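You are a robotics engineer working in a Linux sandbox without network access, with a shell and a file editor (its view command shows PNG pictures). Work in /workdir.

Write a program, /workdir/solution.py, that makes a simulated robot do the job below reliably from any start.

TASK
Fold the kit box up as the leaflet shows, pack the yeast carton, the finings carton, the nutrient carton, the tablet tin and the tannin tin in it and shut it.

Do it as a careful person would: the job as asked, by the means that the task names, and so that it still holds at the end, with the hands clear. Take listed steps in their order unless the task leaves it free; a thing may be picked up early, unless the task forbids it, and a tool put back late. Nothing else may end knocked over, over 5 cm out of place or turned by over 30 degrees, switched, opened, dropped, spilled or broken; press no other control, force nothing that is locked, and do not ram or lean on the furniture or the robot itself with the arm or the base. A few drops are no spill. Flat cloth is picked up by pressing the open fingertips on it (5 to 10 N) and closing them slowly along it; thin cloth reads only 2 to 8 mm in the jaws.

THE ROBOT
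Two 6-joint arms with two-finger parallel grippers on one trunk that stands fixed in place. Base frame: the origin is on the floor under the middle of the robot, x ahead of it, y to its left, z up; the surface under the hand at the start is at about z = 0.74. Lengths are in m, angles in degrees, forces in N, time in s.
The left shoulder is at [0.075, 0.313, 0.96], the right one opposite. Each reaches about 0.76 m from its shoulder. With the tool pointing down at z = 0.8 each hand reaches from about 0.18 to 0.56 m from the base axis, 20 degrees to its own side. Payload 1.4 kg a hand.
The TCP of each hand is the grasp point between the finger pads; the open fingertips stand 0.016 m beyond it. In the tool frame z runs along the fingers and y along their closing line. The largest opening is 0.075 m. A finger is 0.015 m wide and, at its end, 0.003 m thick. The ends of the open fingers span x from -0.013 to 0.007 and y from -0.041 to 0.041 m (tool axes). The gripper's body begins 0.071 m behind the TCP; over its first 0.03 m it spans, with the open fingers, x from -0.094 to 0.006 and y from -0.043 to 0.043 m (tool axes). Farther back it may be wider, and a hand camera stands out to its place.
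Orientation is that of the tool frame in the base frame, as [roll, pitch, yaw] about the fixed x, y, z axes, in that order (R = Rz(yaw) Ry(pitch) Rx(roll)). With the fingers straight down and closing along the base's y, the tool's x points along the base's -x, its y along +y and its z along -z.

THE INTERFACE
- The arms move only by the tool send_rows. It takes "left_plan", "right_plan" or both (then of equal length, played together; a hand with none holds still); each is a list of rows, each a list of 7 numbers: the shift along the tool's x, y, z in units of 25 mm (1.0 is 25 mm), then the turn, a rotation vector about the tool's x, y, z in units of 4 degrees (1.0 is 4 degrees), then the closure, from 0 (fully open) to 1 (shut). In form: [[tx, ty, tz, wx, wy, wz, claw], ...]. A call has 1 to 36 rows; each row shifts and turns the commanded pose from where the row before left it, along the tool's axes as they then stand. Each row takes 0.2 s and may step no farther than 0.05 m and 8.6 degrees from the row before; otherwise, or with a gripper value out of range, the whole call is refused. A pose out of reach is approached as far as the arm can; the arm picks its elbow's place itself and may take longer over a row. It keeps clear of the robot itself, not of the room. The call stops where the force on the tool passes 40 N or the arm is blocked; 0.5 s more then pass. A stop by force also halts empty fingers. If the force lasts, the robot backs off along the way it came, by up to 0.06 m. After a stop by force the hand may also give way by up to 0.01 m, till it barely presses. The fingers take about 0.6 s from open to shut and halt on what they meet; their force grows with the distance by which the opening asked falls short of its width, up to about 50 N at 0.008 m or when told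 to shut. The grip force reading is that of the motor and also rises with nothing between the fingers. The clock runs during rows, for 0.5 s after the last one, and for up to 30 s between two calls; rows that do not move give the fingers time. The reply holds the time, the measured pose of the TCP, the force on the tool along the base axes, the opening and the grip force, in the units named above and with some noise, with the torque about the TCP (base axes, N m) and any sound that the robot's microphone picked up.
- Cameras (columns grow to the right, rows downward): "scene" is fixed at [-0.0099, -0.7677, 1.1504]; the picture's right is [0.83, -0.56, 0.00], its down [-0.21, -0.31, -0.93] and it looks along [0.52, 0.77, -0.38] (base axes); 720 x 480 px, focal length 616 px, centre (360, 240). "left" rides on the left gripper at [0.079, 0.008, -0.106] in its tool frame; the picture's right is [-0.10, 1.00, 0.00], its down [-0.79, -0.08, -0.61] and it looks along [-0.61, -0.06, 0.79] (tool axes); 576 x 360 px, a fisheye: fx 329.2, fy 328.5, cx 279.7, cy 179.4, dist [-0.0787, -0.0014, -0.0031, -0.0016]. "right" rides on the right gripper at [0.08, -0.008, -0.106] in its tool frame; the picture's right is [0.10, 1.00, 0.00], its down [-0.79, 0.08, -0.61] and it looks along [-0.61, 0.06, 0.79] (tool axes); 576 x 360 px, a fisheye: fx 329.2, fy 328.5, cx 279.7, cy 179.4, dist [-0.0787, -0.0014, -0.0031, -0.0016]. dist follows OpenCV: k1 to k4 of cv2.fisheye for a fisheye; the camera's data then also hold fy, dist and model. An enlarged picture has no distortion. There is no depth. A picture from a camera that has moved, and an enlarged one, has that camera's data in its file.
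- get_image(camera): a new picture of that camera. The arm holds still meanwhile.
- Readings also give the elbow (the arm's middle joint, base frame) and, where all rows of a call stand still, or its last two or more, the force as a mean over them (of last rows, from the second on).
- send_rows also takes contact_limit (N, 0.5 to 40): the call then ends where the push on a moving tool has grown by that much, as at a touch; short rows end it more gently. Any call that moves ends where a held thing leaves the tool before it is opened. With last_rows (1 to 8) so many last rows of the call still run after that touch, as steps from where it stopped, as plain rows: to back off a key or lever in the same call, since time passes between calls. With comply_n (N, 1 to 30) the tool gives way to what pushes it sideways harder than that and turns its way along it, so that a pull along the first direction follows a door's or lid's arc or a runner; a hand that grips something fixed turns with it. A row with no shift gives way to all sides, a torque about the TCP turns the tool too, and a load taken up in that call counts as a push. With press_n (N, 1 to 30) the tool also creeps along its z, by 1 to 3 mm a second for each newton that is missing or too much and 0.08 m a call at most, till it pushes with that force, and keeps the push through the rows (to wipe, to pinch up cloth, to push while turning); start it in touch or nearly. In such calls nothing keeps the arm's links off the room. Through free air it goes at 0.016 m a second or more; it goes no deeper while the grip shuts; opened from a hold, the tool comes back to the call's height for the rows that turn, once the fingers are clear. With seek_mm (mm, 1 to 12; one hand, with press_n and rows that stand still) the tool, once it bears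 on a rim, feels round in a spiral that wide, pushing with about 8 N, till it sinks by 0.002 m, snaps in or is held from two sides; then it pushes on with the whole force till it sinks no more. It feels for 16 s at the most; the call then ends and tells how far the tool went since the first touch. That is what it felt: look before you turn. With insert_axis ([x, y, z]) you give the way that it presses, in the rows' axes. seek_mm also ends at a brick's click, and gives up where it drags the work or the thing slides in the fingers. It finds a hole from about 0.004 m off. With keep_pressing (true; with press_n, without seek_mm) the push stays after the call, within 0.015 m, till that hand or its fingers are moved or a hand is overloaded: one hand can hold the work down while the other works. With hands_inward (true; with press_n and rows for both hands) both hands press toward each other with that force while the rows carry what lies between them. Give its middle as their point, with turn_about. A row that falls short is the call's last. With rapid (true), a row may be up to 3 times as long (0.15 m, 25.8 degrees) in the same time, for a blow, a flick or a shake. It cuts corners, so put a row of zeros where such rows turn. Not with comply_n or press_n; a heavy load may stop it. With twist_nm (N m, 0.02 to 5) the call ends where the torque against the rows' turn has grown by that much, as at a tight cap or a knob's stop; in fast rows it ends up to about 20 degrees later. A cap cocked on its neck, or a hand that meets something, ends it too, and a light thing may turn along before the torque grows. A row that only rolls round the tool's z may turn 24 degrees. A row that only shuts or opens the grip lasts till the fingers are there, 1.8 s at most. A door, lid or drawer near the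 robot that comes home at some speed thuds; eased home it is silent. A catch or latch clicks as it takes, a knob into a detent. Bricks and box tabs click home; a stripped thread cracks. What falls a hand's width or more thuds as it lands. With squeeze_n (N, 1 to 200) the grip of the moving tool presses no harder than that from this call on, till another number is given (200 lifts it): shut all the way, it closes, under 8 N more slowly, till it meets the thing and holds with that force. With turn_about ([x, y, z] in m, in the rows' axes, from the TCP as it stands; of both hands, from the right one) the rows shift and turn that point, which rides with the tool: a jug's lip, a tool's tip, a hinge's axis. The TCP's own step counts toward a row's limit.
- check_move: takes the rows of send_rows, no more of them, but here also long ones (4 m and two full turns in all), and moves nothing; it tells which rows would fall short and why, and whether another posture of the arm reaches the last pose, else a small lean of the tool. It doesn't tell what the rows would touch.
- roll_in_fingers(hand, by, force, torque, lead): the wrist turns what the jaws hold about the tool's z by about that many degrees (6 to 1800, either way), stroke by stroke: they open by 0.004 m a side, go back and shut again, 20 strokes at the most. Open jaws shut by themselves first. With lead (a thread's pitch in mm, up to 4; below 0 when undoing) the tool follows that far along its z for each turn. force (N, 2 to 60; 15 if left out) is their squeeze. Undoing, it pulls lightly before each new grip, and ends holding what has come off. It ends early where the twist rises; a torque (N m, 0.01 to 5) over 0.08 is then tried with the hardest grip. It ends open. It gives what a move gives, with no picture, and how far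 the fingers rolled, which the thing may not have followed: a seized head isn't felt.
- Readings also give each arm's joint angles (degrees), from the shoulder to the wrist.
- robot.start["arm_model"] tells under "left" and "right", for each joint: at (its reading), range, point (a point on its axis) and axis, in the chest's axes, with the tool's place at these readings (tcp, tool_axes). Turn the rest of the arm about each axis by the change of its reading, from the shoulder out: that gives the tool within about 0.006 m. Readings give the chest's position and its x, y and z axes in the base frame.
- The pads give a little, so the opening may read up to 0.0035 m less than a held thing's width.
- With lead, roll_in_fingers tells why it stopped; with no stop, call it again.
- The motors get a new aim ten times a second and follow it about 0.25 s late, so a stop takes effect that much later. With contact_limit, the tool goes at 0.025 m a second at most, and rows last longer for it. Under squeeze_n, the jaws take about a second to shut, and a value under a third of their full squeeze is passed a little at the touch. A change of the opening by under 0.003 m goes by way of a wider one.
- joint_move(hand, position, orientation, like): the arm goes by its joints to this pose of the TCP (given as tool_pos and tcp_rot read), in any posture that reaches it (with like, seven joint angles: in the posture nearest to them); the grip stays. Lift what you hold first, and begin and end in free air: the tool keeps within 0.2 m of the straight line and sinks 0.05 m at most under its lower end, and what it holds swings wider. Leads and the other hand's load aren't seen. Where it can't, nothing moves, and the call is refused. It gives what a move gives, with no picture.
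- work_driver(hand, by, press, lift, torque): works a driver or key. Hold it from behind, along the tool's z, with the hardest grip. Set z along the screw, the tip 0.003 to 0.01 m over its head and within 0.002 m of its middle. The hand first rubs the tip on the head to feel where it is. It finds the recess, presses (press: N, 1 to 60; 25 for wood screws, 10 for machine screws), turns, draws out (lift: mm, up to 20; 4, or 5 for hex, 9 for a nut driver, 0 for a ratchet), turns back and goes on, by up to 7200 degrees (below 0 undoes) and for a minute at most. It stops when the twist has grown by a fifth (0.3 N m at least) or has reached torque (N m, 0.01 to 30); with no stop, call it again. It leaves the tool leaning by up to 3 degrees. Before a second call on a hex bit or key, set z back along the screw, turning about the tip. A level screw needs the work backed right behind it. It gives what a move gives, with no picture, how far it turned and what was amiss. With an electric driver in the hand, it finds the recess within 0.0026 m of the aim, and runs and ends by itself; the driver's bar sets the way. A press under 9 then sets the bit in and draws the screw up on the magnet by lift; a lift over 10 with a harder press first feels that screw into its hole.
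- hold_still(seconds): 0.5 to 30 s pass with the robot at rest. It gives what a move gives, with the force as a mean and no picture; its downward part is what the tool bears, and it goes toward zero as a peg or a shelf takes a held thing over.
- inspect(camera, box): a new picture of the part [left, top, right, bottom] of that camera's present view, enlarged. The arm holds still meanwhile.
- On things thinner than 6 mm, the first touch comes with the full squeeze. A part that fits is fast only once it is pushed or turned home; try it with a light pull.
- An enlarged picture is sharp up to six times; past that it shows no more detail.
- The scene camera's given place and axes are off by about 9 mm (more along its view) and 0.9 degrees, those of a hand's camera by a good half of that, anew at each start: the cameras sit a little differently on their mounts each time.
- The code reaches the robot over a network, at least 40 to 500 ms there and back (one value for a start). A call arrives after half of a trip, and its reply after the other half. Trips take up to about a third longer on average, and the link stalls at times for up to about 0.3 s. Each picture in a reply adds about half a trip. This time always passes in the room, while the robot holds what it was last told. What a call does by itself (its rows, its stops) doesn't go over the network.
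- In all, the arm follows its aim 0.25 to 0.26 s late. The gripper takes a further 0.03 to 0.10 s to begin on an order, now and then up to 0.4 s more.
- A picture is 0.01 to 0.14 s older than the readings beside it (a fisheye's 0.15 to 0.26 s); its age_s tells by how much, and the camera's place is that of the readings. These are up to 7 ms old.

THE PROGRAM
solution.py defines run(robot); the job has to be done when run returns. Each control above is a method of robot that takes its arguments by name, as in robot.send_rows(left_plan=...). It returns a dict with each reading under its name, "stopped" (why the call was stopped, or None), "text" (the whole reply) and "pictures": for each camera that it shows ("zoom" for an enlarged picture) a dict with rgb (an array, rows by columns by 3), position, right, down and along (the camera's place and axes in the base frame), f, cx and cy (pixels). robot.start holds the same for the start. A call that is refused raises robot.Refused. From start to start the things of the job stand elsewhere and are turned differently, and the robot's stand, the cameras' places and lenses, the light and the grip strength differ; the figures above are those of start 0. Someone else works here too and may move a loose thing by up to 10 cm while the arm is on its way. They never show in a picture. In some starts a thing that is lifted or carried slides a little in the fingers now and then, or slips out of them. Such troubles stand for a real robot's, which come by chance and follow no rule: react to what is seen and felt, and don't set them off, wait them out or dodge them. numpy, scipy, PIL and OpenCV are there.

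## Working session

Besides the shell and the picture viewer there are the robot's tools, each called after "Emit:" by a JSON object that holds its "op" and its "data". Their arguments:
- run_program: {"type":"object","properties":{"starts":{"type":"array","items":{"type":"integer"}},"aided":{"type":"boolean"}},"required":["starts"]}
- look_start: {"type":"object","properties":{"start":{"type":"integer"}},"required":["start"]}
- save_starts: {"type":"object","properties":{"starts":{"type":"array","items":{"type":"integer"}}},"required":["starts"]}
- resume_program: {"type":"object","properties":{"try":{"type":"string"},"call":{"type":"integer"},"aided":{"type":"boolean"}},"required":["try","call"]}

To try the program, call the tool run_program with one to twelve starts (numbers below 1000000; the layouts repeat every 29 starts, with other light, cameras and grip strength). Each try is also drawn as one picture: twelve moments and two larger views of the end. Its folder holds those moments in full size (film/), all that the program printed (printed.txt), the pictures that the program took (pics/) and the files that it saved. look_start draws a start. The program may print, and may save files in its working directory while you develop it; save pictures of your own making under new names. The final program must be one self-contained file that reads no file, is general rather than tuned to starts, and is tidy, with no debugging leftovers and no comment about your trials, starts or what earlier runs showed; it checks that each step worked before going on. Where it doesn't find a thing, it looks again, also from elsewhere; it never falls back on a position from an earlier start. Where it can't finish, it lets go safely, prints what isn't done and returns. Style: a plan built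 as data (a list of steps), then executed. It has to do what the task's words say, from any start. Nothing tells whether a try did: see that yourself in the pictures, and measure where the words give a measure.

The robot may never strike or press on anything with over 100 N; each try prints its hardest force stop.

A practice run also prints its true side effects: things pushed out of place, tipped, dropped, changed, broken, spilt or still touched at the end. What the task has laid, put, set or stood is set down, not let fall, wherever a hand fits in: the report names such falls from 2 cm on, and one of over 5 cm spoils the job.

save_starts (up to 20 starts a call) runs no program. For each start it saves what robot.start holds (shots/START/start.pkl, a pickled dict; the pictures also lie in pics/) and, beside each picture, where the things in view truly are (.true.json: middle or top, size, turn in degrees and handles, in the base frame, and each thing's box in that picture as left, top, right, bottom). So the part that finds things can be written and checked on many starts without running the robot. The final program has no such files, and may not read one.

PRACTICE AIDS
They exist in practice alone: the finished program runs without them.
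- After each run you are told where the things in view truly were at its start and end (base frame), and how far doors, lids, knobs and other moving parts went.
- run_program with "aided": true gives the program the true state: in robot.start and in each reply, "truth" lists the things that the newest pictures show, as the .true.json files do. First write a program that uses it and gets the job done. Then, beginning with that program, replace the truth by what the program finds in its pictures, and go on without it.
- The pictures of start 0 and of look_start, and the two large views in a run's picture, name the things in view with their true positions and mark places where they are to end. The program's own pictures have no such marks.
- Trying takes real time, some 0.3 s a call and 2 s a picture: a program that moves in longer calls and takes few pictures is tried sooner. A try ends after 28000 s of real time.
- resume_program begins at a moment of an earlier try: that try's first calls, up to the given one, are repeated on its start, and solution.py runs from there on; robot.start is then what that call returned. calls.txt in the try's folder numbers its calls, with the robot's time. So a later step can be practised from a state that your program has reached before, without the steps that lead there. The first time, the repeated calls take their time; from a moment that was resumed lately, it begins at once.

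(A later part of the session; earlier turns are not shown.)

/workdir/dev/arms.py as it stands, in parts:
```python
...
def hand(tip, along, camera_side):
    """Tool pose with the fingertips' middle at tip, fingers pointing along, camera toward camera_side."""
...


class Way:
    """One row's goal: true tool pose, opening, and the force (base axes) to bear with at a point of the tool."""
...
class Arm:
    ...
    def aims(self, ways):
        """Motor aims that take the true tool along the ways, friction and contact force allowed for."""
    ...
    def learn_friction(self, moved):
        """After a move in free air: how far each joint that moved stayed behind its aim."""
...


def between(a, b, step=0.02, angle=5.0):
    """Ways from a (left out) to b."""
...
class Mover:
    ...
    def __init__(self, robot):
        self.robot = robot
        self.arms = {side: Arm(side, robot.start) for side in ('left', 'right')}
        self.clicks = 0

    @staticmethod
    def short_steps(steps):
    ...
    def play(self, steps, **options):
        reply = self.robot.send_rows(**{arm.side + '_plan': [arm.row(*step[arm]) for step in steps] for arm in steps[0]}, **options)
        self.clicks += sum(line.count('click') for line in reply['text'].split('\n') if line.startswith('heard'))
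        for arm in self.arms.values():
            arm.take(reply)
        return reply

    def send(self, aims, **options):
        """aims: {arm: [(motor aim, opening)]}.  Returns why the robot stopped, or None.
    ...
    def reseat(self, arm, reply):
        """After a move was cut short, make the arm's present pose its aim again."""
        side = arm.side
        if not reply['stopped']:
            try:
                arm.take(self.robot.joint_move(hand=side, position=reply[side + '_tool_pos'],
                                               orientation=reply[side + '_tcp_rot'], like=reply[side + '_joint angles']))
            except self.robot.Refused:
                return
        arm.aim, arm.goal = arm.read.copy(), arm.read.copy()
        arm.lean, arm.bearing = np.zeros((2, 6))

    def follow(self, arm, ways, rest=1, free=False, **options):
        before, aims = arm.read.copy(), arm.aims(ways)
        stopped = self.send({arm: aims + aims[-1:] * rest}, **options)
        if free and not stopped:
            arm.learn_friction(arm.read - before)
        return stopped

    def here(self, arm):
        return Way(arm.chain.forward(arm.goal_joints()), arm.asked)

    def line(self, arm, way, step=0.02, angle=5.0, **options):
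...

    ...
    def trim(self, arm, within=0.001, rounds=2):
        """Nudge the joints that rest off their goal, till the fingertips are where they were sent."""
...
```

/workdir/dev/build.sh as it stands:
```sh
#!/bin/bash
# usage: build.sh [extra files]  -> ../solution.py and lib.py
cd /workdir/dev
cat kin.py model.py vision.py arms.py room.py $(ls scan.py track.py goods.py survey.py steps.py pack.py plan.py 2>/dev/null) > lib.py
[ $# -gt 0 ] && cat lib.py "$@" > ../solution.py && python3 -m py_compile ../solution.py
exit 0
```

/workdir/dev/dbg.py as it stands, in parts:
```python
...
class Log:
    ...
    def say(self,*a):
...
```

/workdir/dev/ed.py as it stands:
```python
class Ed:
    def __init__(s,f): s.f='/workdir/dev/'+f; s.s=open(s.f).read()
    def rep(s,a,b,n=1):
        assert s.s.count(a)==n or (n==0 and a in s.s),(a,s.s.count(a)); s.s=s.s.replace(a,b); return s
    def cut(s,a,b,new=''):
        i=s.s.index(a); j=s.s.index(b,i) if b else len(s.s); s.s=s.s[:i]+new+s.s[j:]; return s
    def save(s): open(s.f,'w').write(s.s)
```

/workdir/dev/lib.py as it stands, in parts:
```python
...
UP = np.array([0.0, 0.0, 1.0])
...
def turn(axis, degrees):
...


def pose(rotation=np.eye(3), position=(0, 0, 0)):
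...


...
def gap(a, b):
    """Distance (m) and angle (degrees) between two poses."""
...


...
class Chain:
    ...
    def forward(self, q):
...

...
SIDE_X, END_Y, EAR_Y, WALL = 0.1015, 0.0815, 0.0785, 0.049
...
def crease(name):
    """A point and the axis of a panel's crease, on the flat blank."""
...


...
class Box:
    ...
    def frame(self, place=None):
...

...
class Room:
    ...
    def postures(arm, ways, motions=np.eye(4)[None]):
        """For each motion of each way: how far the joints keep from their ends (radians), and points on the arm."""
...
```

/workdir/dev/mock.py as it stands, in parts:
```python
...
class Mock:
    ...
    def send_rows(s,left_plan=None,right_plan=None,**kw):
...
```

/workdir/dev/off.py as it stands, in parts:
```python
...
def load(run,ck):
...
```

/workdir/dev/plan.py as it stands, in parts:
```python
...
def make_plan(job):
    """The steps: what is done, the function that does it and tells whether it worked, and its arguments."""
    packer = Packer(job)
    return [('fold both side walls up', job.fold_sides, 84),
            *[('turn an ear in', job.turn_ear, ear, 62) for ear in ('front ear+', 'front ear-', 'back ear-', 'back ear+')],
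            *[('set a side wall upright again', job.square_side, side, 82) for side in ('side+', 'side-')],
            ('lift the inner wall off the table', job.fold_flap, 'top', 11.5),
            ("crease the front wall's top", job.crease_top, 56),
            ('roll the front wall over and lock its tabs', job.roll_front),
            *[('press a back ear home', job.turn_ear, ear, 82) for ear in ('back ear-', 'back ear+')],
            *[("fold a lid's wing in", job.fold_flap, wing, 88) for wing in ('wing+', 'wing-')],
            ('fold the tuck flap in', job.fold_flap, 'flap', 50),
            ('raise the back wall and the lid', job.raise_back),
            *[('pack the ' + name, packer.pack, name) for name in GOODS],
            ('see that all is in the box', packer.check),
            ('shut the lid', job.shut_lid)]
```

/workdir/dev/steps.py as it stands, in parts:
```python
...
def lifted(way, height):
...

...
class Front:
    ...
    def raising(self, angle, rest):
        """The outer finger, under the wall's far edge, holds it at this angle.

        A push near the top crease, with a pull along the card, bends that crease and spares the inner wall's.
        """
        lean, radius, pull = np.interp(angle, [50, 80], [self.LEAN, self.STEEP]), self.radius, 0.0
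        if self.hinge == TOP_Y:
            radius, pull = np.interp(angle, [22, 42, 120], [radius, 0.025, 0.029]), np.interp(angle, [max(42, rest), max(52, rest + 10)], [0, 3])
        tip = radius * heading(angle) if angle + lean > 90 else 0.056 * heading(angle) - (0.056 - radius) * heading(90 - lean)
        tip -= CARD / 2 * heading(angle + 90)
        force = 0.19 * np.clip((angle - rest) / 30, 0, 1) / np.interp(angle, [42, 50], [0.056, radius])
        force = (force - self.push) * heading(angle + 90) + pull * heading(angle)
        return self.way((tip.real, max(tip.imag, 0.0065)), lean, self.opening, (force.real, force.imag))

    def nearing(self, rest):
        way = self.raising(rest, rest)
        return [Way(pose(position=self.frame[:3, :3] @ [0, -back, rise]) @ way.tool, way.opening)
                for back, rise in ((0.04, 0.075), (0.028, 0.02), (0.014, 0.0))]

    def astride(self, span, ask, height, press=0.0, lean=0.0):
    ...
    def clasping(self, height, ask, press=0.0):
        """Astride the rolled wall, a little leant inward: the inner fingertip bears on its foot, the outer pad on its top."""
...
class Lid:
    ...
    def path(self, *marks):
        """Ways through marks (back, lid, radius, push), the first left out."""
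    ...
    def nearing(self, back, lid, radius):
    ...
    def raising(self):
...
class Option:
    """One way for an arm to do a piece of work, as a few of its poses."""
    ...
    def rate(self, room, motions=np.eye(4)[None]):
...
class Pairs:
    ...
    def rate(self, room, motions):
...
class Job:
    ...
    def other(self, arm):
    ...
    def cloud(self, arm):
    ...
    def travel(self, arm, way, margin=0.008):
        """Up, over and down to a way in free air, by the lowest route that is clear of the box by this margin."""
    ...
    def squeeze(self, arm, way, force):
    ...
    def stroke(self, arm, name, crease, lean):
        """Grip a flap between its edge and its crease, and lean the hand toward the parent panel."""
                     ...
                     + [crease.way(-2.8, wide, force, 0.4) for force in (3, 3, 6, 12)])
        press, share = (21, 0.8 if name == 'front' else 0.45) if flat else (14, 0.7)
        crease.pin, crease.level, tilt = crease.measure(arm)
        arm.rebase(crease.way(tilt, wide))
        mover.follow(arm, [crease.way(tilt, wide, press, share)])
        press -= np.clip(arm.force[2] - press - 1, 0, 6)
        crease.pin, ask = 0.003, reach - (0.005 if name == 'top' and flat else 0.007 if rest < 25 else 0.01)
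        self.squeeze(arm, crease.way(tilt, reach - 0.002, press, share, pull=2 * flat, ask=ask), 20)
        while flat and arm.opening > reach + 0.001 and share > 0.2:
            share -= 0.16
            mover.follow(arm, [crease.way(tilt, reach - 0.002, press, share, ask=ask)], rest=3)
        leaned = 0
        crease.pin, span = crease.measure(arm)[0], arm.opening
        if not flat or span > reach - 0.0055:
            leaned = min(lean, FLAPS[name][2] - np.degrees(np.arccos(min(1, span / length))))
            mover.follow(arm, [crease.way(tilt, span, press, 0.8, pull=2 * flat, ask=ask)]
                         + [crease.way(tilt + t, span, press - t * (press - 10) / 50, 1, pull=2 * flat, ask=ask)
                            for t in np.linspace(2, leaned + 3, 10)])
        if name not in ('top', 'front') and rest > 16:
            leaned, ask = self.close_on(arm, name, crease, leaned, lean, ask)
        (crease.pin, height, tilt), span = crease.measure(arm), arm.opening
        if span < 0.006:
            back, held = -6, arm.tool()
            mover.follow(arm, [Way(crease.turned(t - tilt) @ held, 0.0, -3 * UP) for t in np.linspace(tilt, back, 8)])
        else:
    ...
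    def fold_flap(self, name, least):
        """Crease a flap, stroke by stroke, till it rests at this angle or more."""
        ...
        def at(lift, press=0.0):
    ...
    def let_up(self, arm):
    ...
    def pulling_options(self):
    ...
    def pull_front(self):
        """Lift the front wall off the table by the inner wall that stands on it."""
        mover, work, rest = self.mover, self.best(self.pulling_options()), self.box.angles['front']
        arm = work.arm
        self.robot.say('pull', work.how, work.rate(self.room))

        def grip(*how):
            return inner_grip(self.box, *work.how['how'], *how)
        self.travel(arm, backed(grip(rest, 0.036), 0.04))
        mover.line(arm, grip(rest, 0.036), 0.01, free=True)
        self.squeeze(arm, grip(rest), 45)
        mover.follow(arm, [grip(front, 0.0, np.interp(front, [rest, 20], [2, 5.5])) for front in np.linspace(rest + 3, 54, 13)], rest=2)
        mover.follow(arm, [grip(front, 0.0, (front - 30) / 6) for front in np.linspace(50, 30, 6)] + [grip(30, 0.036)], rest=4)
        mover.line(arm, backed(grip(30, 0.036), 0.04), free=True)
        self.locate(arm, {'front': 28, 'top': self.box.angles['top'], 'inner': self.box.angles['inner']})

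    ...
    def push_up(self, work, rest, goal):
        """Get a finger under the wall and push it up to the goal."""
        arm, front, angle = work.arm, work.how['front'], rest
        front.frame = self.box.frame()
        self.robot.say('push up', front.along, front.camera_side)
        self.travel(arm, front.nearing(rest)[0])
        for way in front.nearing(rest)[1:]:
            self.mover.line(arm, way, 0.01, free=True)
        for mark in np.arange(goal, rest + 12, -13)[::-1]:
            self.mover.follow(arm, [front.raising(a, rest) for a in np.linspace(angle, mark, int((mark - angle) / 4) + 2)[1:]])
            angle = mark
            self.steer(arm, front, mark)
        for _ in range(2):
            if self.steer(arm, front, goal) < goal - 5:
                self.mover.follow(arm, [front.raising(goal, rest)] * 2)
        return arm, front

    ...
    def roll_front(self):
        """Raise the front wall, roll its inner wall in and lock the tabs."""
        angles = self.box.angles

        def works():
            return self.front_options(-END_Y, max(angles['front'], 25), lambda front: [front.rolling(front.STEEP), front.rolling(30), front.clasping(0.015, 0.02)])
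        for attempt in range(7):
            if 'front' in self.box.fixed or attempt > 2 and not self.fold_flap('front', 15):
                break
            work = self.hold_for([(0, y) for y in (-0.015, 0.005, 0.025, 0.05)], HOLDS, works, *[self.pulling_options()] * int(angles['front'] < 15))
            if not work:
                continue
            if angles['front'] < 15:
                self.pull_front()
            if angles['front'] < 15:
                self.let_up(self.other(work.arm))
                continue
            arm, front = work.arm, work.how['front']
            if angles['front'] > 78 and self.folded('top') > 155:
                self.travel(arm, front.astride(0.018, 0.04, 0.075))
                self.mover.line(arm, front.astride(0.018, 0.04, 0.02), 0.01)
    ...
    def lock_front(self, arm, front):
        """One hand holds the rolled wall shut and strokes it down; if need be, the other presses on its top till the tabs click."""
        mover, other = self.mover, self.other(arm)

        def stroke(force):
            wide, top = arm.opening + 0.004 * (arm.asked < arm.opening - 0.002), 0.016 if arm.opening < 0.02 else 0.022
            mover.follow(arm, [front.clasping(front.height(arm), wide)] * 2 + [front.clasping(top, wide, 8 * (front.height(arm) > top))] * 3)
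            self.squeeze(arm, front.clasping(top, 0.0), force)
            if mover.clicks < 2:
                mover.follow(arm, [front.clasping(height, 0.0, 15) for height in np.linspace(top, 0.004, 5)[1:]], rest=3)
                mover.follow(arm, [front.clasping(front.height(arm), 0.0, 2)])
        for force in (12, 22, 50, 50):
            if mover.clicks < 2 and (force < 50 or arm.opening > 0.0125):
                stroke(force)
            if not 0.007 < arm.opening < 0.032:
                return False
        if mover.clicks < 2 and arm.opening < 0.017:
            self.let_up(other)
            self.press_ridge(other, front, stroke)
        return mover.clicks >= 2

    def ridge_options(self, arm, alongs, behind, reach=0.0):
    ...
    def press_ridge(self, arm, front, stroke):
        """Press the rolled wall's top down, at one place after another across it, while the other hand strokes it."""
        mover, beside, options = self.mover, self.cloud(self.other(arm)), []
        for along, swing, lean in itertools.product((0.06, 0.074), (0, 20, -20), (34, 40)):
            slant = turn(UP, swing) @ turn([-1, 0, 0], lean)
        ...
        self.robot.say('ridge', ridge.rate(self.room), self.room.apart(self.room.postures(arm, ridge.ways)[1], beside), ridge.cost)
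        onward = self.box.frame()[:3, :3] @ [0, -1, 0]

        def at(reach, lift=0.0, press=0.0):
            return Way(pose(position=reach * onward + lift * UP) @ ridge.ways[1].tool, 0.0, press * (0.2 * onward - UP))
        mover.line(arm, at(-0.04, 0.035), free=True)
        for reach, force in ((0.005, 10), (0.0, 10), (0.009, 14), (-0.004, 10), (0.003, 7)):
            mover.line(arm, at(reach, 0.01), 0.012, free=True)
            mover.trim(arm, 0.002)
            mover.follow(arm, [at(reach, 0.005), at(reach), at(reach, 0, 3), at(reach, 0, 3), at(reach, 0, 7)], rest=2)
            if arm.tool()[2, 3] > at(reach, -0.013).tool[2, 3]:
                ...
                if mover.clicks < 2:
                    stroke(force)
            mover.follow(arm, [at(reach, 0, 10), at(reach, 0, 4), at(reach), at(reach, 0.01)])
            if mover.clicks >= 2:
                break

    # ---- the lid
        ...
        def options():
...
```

```bash
cd /workdir/dev; cp steps.py steps_v16.py; cp arms.py arms_v16.py; cat > /tmp/p2.py <<'EOF'
import sys; sys.path.insert(0,'/workdir/dev')
from ed import Ed
e=Ed('arms.py')
e.rep("""        self.clicks = 0

    @staticmethod""","""        self.clicks, self.reply = 0, robot.start

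    @staticmethod""")
e.rep("""        reply = self.robot.send_rows(""","""        reply = self.reply = self.robot.send_rows(""")
e.rep("""            except self.robot.Refused:
                return
""","""            except self.robot.Refused:
                pass
""")
e.rep("""        if free and not stopped:
            arm.learn_friction(arm.read - before)
        return stopped
""","""        if free and not stopped:
            if (np.array(gap(arm.chain.forward(arm.read), arm.chain.forward(arm.goal))) > (0.024, 9)).any():
                self.reseat(arm, self.reply)
                return self.send({arm: arm.aims(between(self.here(arm), ways[-1]) + ways[-1:])})
            arm.learn_friction(arm.read - before)
        return stopped
""")
e.rep("""    def follow(self, arm, ways, rest=1, free=False, **options):
""","""    def follow(self, arm, ways, rest=1, free=False, **options):
        \"\"\"Go along the ways; in free air, an arm that ends far off them is reseated and sent again.\"\"\"
""")
e.save()
e=Ed('steps.py')
# fingertip on the table while it gets under a wall
e.rep("""        return self.way((tip.real, max(tip.imag, 0.0065)), lean, self.opening, (force.real, force.imag))
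""","""        force -= 2j * (tip.imag < 0)
        return self.way((tip.real, max(tip.imag, 0.0025)), lean, self.opening, (force.real, force.imag))
""")
e.rep("""        return [Way(pose(position=self.frame[:3, :3] @ [0, -back, rise]) @ way.tool, way.opening)
                for back, rise in ((0.04, 0.075), (0.028, 0.02), (0.014, 0.0))]
""","""        return [Way(pose(position=self.frame[:3, :3] @ [0, -back, rise]) @ way.tool, way.opening, way.force * (rise == 0))
                for back, rise in ((0.04, 0.075), (0.032, 0.02), (0.022, 0.0))]
""")
e.rep("""        for way in front.nearing(rest)[1:]:
            self.mover.line(arm, way, 0.01, free=True)
        for mark in np.arange(goal, rest + 12, -13)[::-1]:
""","""        self.mover.line(arm, front.nearing(rest)[1], 0.01, free=True)
        self.mover.line(arm, front.nearing(rest)[2], 0.007)
        self.mover.line(arm, front.raising(rest, rest), 0.007)
        for mark in np.arange(goal, rest + 12, -13)[::-1]:
""")
# first lift
e.rep("""        while flat and arm.opening > reach + 0.001 and share > 0.2:
            share -= 0.16
            mover.follow(arm, [crease.way(tilt, reach - 0.002, press, share, ask=ask)], rest=3)
""","""        for easing in (0.2, 0.4, 0.6):
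            if flat and arm.opening > reach + 0.002:
                mover.follow(arm, [crease.way(tilt - 3 * easing, reach - 0.002, press * (1 - easing), share - easing / 2, pull=3,
                                              ask=ask if name == 'top' else reach - 0.0035)], rest=4)
""")
e.rep("""            mover.follow(arm, [crease.way(tilt, span, press, 0.8, pull=2 * flat, ask=ask)]
""","""            mover.follow(arm, [crease.way(tilt, span, press, part, pull=2 * flat, ask=arm.asked) for part in (share, 0.8)]
""")
e.rep("np.interp(front, [rest, 20], [2, 5.5])) for front in np.linspace(rest + 3, 54, 13)], rest=2)","np.interp(front, [rest, 20], [2, 7.5])) for front in np.linspace(rest + 3, 60, 14)], rest=2)")
e.rep("[grip(front, 0.0, (front - 30) / 6) for front in np.linspace(50, 30, 6)]","[grip(front, 0.0, (front - 30) / 6) for front in np.linspace(55, 30, 7)]")
e.rep("*[self.pulling_options()] * int(angles['front'] < 15))","*[self.pulling_options()] * int(angles['front'] < 13))")
e.rep("if angles['front'] < 15:","if angles['front'] < 13:",2)
e.rep("not self.fold_flap('front', 15)","not self.fold_flap('front', 13)")
e.rep("""        if mover.clicks < 2 and arm.opening < 0.017:
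            self.let_up(other)
            self.press_ridge(other, front, stroke)
        return mover.clicks >= 2
""","""        for force in (14, 9):
            if mover.clicks < 2 and arm.opening < 0.0125:
                height = front.height(arm)
                self.squeeze(arm, front.clasping(height, 0.0, 2), force)
                mover.follow(arm, [front.clasping(max(0.004, height - 0.004), 0.0, press) for press in (7, 13)], rest=3)
                mover.follow(arm, [front.clasping(front.height(arm), 0.0, 2)])
        if mover.clicks < 2 and arm.opening > 0.0125:
            stroke(50)
        if mover.clicks < 2 and 0.007 < arm.opening < 0.017:
            self.let_up(other)
            self.press_ridge(other, front, stroke)
        return mover.clicks >= 2
""")
e.cut("        mover, beside, options = self.mover, self.cloud(self.other(arm)), []","        onward = self.box.frame()","""        mover, options = self.mover, []
        beside = self.room.postures(self.other(arm), [front.clasping(height, 0.012) for height in (0.02, -0.015)])[1]
        for along, swing, lean, camera in itertools.product((0.07, 0.085), (0, 20, -20), (36, 44, 50), (0, 40)):
            slant = turn(UP, swing) @ turn([-1, 0, 0], lean)
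            tool = hand([along * front.camera_side, 0.005 - END_Y, 0.058], slant @ -UP, slant @ turn(UP, camera * front.camera_side) @ [0, -1, 0])
            way = Way(self.box.frame() @ tool, 0.0)
            options.append(Option(arm, [lifted(way, 0.012), way], self.box, ('front', 'top', 'inner', 'front ear+', 'front ear-'), abs(swing) / 2000 + lean / 400))

        def apart(option):
            return self.room.apart(self.room.postures(arm, [lifted(option.ways[1], -sink) for sink in (0.0, 0.04)])[1], beside)
        ridge = max(options, key=lambda option: min(option.rate(self.room)[0], apart(option) + 0.14 - option.cost))
        self.robot.say('ridge', ridge.rate(self.room) + ridge.cost, apart(ridge), ridge.cost)
""")
e.rep("""        mover.line(arm, at(-0.04, 0.035), free=True)
        for reach, force in ((0.005, 10), (0.0, 10), (0.009, 14), (-0.004, 10), (0.003, 7)):
            mover.line(arm, at(reach, 0.01), 0.012, free=True)
            mover.trim(arm, 0.002)
""","""        mover.line(arm, Way(pose(position=0.03 * UP - 0.04 * onward) @ arm.tool(), 0.0), free=True)
        self.travel(arm, at(-0.07, 0.05))
        for reach, force in ((0.004, 10), (-0.001, 10), (0.008, 14), (-0.005, 10), (0.002, 7)):
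            if mover.line(arm, at(reach, 0.01), 0.012, free=True):
                continue
            mover.trim(arm, 0.002)
""")
e.rep("""            if mover.clicks >= 2:
                break
""","""            if mover.clicks >= 2 or not 0.007 < self.other(arm).opening < 0.03:
                break
        mover.line(arm, at(-0.03, 0.025))
""")
e.save()
e=Ed('plan.py')
e.rep("job.fold_sides, 84),","job.fold_sides, 78),")
e.rep("job.square_side, side, 82)","job.square_side, side, 80)")
e.save()
EOF
python3 /tmp/p2.py; ./build.sh; cat goods.py; python3 - <<'EOF'
import pickle
it=pickle.load(open('/workdir/runs/075_start23/log.pkl','rb')); k=0
for i,(n,kw,r,note) in enumerate(it[1:],1):
    k+=len(r.get('pictures',{}))
    if 985<i<995 and r.get('pictures'): print(i,n,k)
EOF
ls ../runs/075_start23/pics | tail -3
```

```text
# ---------------------------------------------------------------- the goods
# name: size, hue, place in the box
GOODS = {'yeast carton': ((0.055, 0.036, 0.020), 48, (0.043, -0.028)),
         'finings carton': ((0.070, 0.030, 0.022), 183, (-0.036, -0.028)),
         'nutrient carton': ((0.050, 0.040, 0.022), 302, (0.0, 0.031)),
         'tablet tin': ((0.040, 0.040, 0.022), 129, (0.056, 0.031)),
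         'tannin tin': ((0.040, 0.040, 0.022), 220, (-0.056, 0.031))}
COMPASS = np.array([np.cos(np.arange(24) * np.pi / 12), np.sin(np.arange(24) * np.pi / 12)])


class Good:
    """A carton or tin as it lies: the frame under its middle, its size along that frame, and how badly it fitted."""

    def __init__(self, name, frame, size, misfit):
        self.name, self.frame, self.size, self.misfit = name, frame, np.array(size), misfit
        self.round = 'tin' in name and size[0] == size[1]

    def corners(self):
        rim = COMPASS.T if self.round else np.array([(1, 1), (1, -1), (-1, 1), (-1, -1)])
        return np.vstack([np.c_[rim * self.size[:2] / 2, np.full(len(rim), z)] for z in (0, self.size[2])])

    def slab(self):
        return Slab(self.frame, self.size * [-0.5, -0.5, 0], self.size * [0.5, 0.5, 1])


def colour_blobs(picture, card, name):
    """Outlines (pixels) of the patches that have this thing's colour; card is the card's log colour in that camera."""
    logs = log_colours(picture) - card
    red, blue = logs[..., 0] - logs[..., 1] + 0.13, logs[..., 2] - logs[..., 1] - 0.25
    off = (np.degrees(np.arctan2(blue, red)) - GOODS[name][1] + 180) % 360 - 180
    mask = (np.abs(off) < 21) & (np.hypot(red, blue) > 0.19) & (picture['rgb'].max(2) > 20)
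    if 'nutrient' in name:
        mask = (red > 0.36 + 0.2 * np.maximum(0, -blue - 0.55)) & (blue < -0.25) & (logs.mean(2) > np.percentile(logs.mean(2), 80) - 1.6)
    mask = cv2.morphologyEx(np.uint8(mask), cv2.MORPH_OPEN, np.ones((2, 2), np.uint8)) & mask
    count, labels, stats, _ = cv2.connectedComponentsWithStats(cv2.dilate(mask, np.ones((9, 9), np.uint8)))
    blobs = [np.argwhere((labels == k) & (mask > 0))[:, ::-1] for k in 1 + np.argsort(-stats[1:, 4])[:4]]
    return [cv2.convexHull(np.int32(blob))[:, 0] + 0.5 for blob in blobs if len(blob) > 60]


def find_good(name, picture, camera, card, floor):
    """The thing as it best explains a patch of its colour, or None."""
    found, size = [], GOODS[name][0]
    for outline in colour_blobs(picture, card, name):
        lines = rays(picture, outline) @ camera[:3, :3].T
        sight = unit(lines.min(0) + lines.max(0))
        if sight[2] > -0.4:
            continue
        distance = (floor + 0.011 - camera[2, 3]) / sight[2]
        middle, facing = camera[:3, 3] + distance * sight, hand(np.zeros(3), sight, [1, 0.1, 0])[:3, :3]

        def reach(directions):
            local = directions @ facing
            return (local[:, :2] / local[:, 2:] @ COMPASS).max(0) * distance
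        for posture, order in enumerate(((0, 1, 2), (0, 2, 1), (1, 2, 0))):
            good = Good(name, None, np.take(size, order), 0.0)

            def misses(x):
                good.frame = pose(rot([0, 0, x[2]]), [x[0], x[1], floor])
                return reach(apply(good.frame, good.corners()) - camera[:3, 3]) - reach(lines)
            yaw = min(np.radians(np.arange(0, 180, 15)), key=lambda yaw: np.std(misses([*middle[:2], yaw])))
            fit = least_squares(misses, [*middle[:2], yaw], x_scale=[0.001, 0.001, 0.03], max_nfev=15)
            good.misfit = np.sqrt(np.mean(misses(fit.x) ** 2)) + 0.0008 * (posture > 0)
            found.append(good)
    return min((good for good in found if good.misfit < 0.012), key=lambda good: good.misfit, default=None)
992 get_image 140
989_left.png
991_left.json
991_left.png
```

```bash
cd /workdir/dev; wc -l kin.py model.py vision.py arms.py room.py scan.py track.py goods.py survey.py steps.py pack.py plan.py dbg.py exp30.py; cat plan.py; cat exp30.py; cat mk.sh build.sh
```

```text
   154 kin.py
    80 model.py
   211 vision.py
   276 arms.py
   126 room.py
    63 scan.py
   330 track.py
    66 goods.py
   131 survey.py
  1184 steps.py
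   160 pack.py
    61 plan.py
   127 dbg.py
    24 exp30.py
  2993 total


# ---------------------------------------------------------------- the job
TABLE = 0.74
LOOKOUTS = ((0.33, -0.2), (0.3, -0.36), (0.33, -0.04), (0.42, -0.28), (0.42, -0.1))


def find_blank(job):
    """Look down on the table from one place after another, till the flat blank is recognised."""
    arm, views = job.right, [(picture, read_camera(picture)) for picture in job.robot.start['pictures'].values()]
    job.park(job.left)
    for x, y in LOOKOUTS:
        tool = hand([x, y, TABLE + 0.26], [-0.35, 0, -1], [-1, 0, 0])
        job.mover.swing(arm, arm.solve(tool, seed_for(arm, tool))[0], FULL_OPENING)
        views.append((job.robot.get_image(camera=arm.side)['pictures'][arm.side], arm.camera()))
        matches = []
        for place in blank_candidates(views, TABLE):
            seen = match_flat(views[-1][0], inv(job.box.frame(place)) @ views[-1][1], 0.036)[1]
            matches.append((0 if seen is None else seen[3].sum(), tuple(place)))
        job.robot.say('blank', [(round(w), np.round(p, 2)) for w, p in matches])
        if max(matches)[0] > 30:
            job.box.place = np.array(max(matches)[1])
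            return True
    return False


def survey_table(job):
    """Calibrate both arms on the flat blank, and map what stands round it."""
    survey, views = Survey(job.mover, job.box), []
    for arm in job.arms:
        job.park(job.other(arm))
        for q in survey.poses(arm, 12):
            job.mover.swing(arm, q, FULL_OPENING)
            survey.look(arm)
        if survey.review(arm) < 5:
            return False
        job.robot.say('scatter', survey.scatter() * 1000)
    for arm in job.arms:
        own = [(picture, arm.camera(state)) for state, picture in survey.pictures[arm]]
        arm.card, views = np.median(card_colour(own, job.box), 0), views + own
    scan_room(job.room, views, job.box)
    job.park(job.left)
    return True


def make_plan(job):
    """The steps: what is done, the function that does it and tells whether it worked, and its arguments."""
    packer = Packer(job)
    return [('fold both side walls up', job.fold_sides, 78),
            *[('turn an ear in', job.turn_ear, ear, 62) for ear in ('front ear+', 'front ear-', 'back ear-', 'back ear+')],
            *[('set a side wall upright again', job.square_side, side, 80) for side in ('side+', 'side-')],
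            ('lift the inner wall off the table', job.fold_flap, 'top', 11.5),
            ("crease the front wall's top", job.crease_top, 56),
            ('roll the front wall over and lock its tabs', job.roll_front),
            *[('press a back ear home', job.turn_ear, ear, 82) for ear in ('back ear-', 'back ear+')],
            *[("fold a lid's wing in", job.fold_flap, wing, 88) for wing in ('wing+', 'wing-')],
            ('fold the tuck flap in', job.fold_flap, 'flap', 50),
            ('raise the back wall and the lid', job.raise_back),
            *[('pack the ' + name, packer.pack, name) for name in GOODS],
            ('see that all is in the box', packer.check),
            ('shut the lid', job.shut_lid)]
def run(robot):
    import traceback
    robot=Log(robot); mock=robot.r.__class__.__name__=='Mock'; out=[]
    try:
        if FROM is None:
            mv=Mover(robot); box=Box(.4,-.2,0,TABLE); robot.mover,robot.box=mv,box; job=robot.job=JOB(robot,mv,box)
            ok=find_blank(job); print('blank',ok,robot.n,box.place[:2]*1000,round(np.degrees(box.place[2])),robot.true().get('box'))
            if not ok or not survey_table(job): print('NO SURVEY'); return
            if robot.truth: robot.sync()
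            r=job.room; print('room',robot.n,'edge',round(r.edge,3),[(np.round(r.things[n].frame[:2,3],2),round(np.degrees(rotvec(r.things[n].frame[:3,:3])[2]))) for n in ('tray','leaflet foot')])
            robot.checkpoint('cal',quiet=True)
        else:
            mv,box=robot.restore(); job=robot.job=JOB(robot,mv,box)
            if robot.roomstate: d=robot.roomstate; job.room.table,job.room.edge=d['table'],d['edge']; job.room.things={k:Slab(*v) for k,v in d['things'].items()}; job.room.map()
            else: job.true_room(.19)
            if robot.truth and JOB is Aided: robot.sync()
        for k,(what,do,*args) in list(enumerate(make_plan(job)))[FROM or 0:UNTIL]:
            robot.say('STEP',k,what,*args); ok=do(*args); out.append(f'{k}:{robot.n}'); robot.say(robot.true())
            if not ok and not mock: print('FAILED',k,what,args,robot.true()); break
            robot.checkpoint(f's{k}',quiet=True)
        for arm in job.arms: job.park(arm)
    except Exception: print(traceback.format_exc()[-900:])
    finally:
        print(*out); print('real',round(time.time()-robot.t0),'cpu',round(time.process_time()),'clock',robot.last.get('clock')); robot.save()
#!/bin/bash
# mk.sh JOB FROM UNTIL [state]
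cd /workdir/dev; (cat exp30.py; echo "JOB,FROM,UNTIL=$1,$2,$3") > /tmp/e.py
if [ "$2" = None ]; then ./build.sh dbg.py /tmp/e.py; else ./build.sh dbg.py state.py /tmp/e.py; fi
#!/bin/bash
# usage: build.sh [extra files]  -> ../solution.py and lib.py
cd /workdir/dev
cat kin.py model.py vision.py arms.py room.py $(ls scan.py track.py goods.py survey.py steps.py pack.py plan.py 2>/dev/null) > lib.py
[ $# -gt 0 ] && cat lib.py "$@" > ../solution.py && python3 -m py_compile ../solution.py
exit 0
```

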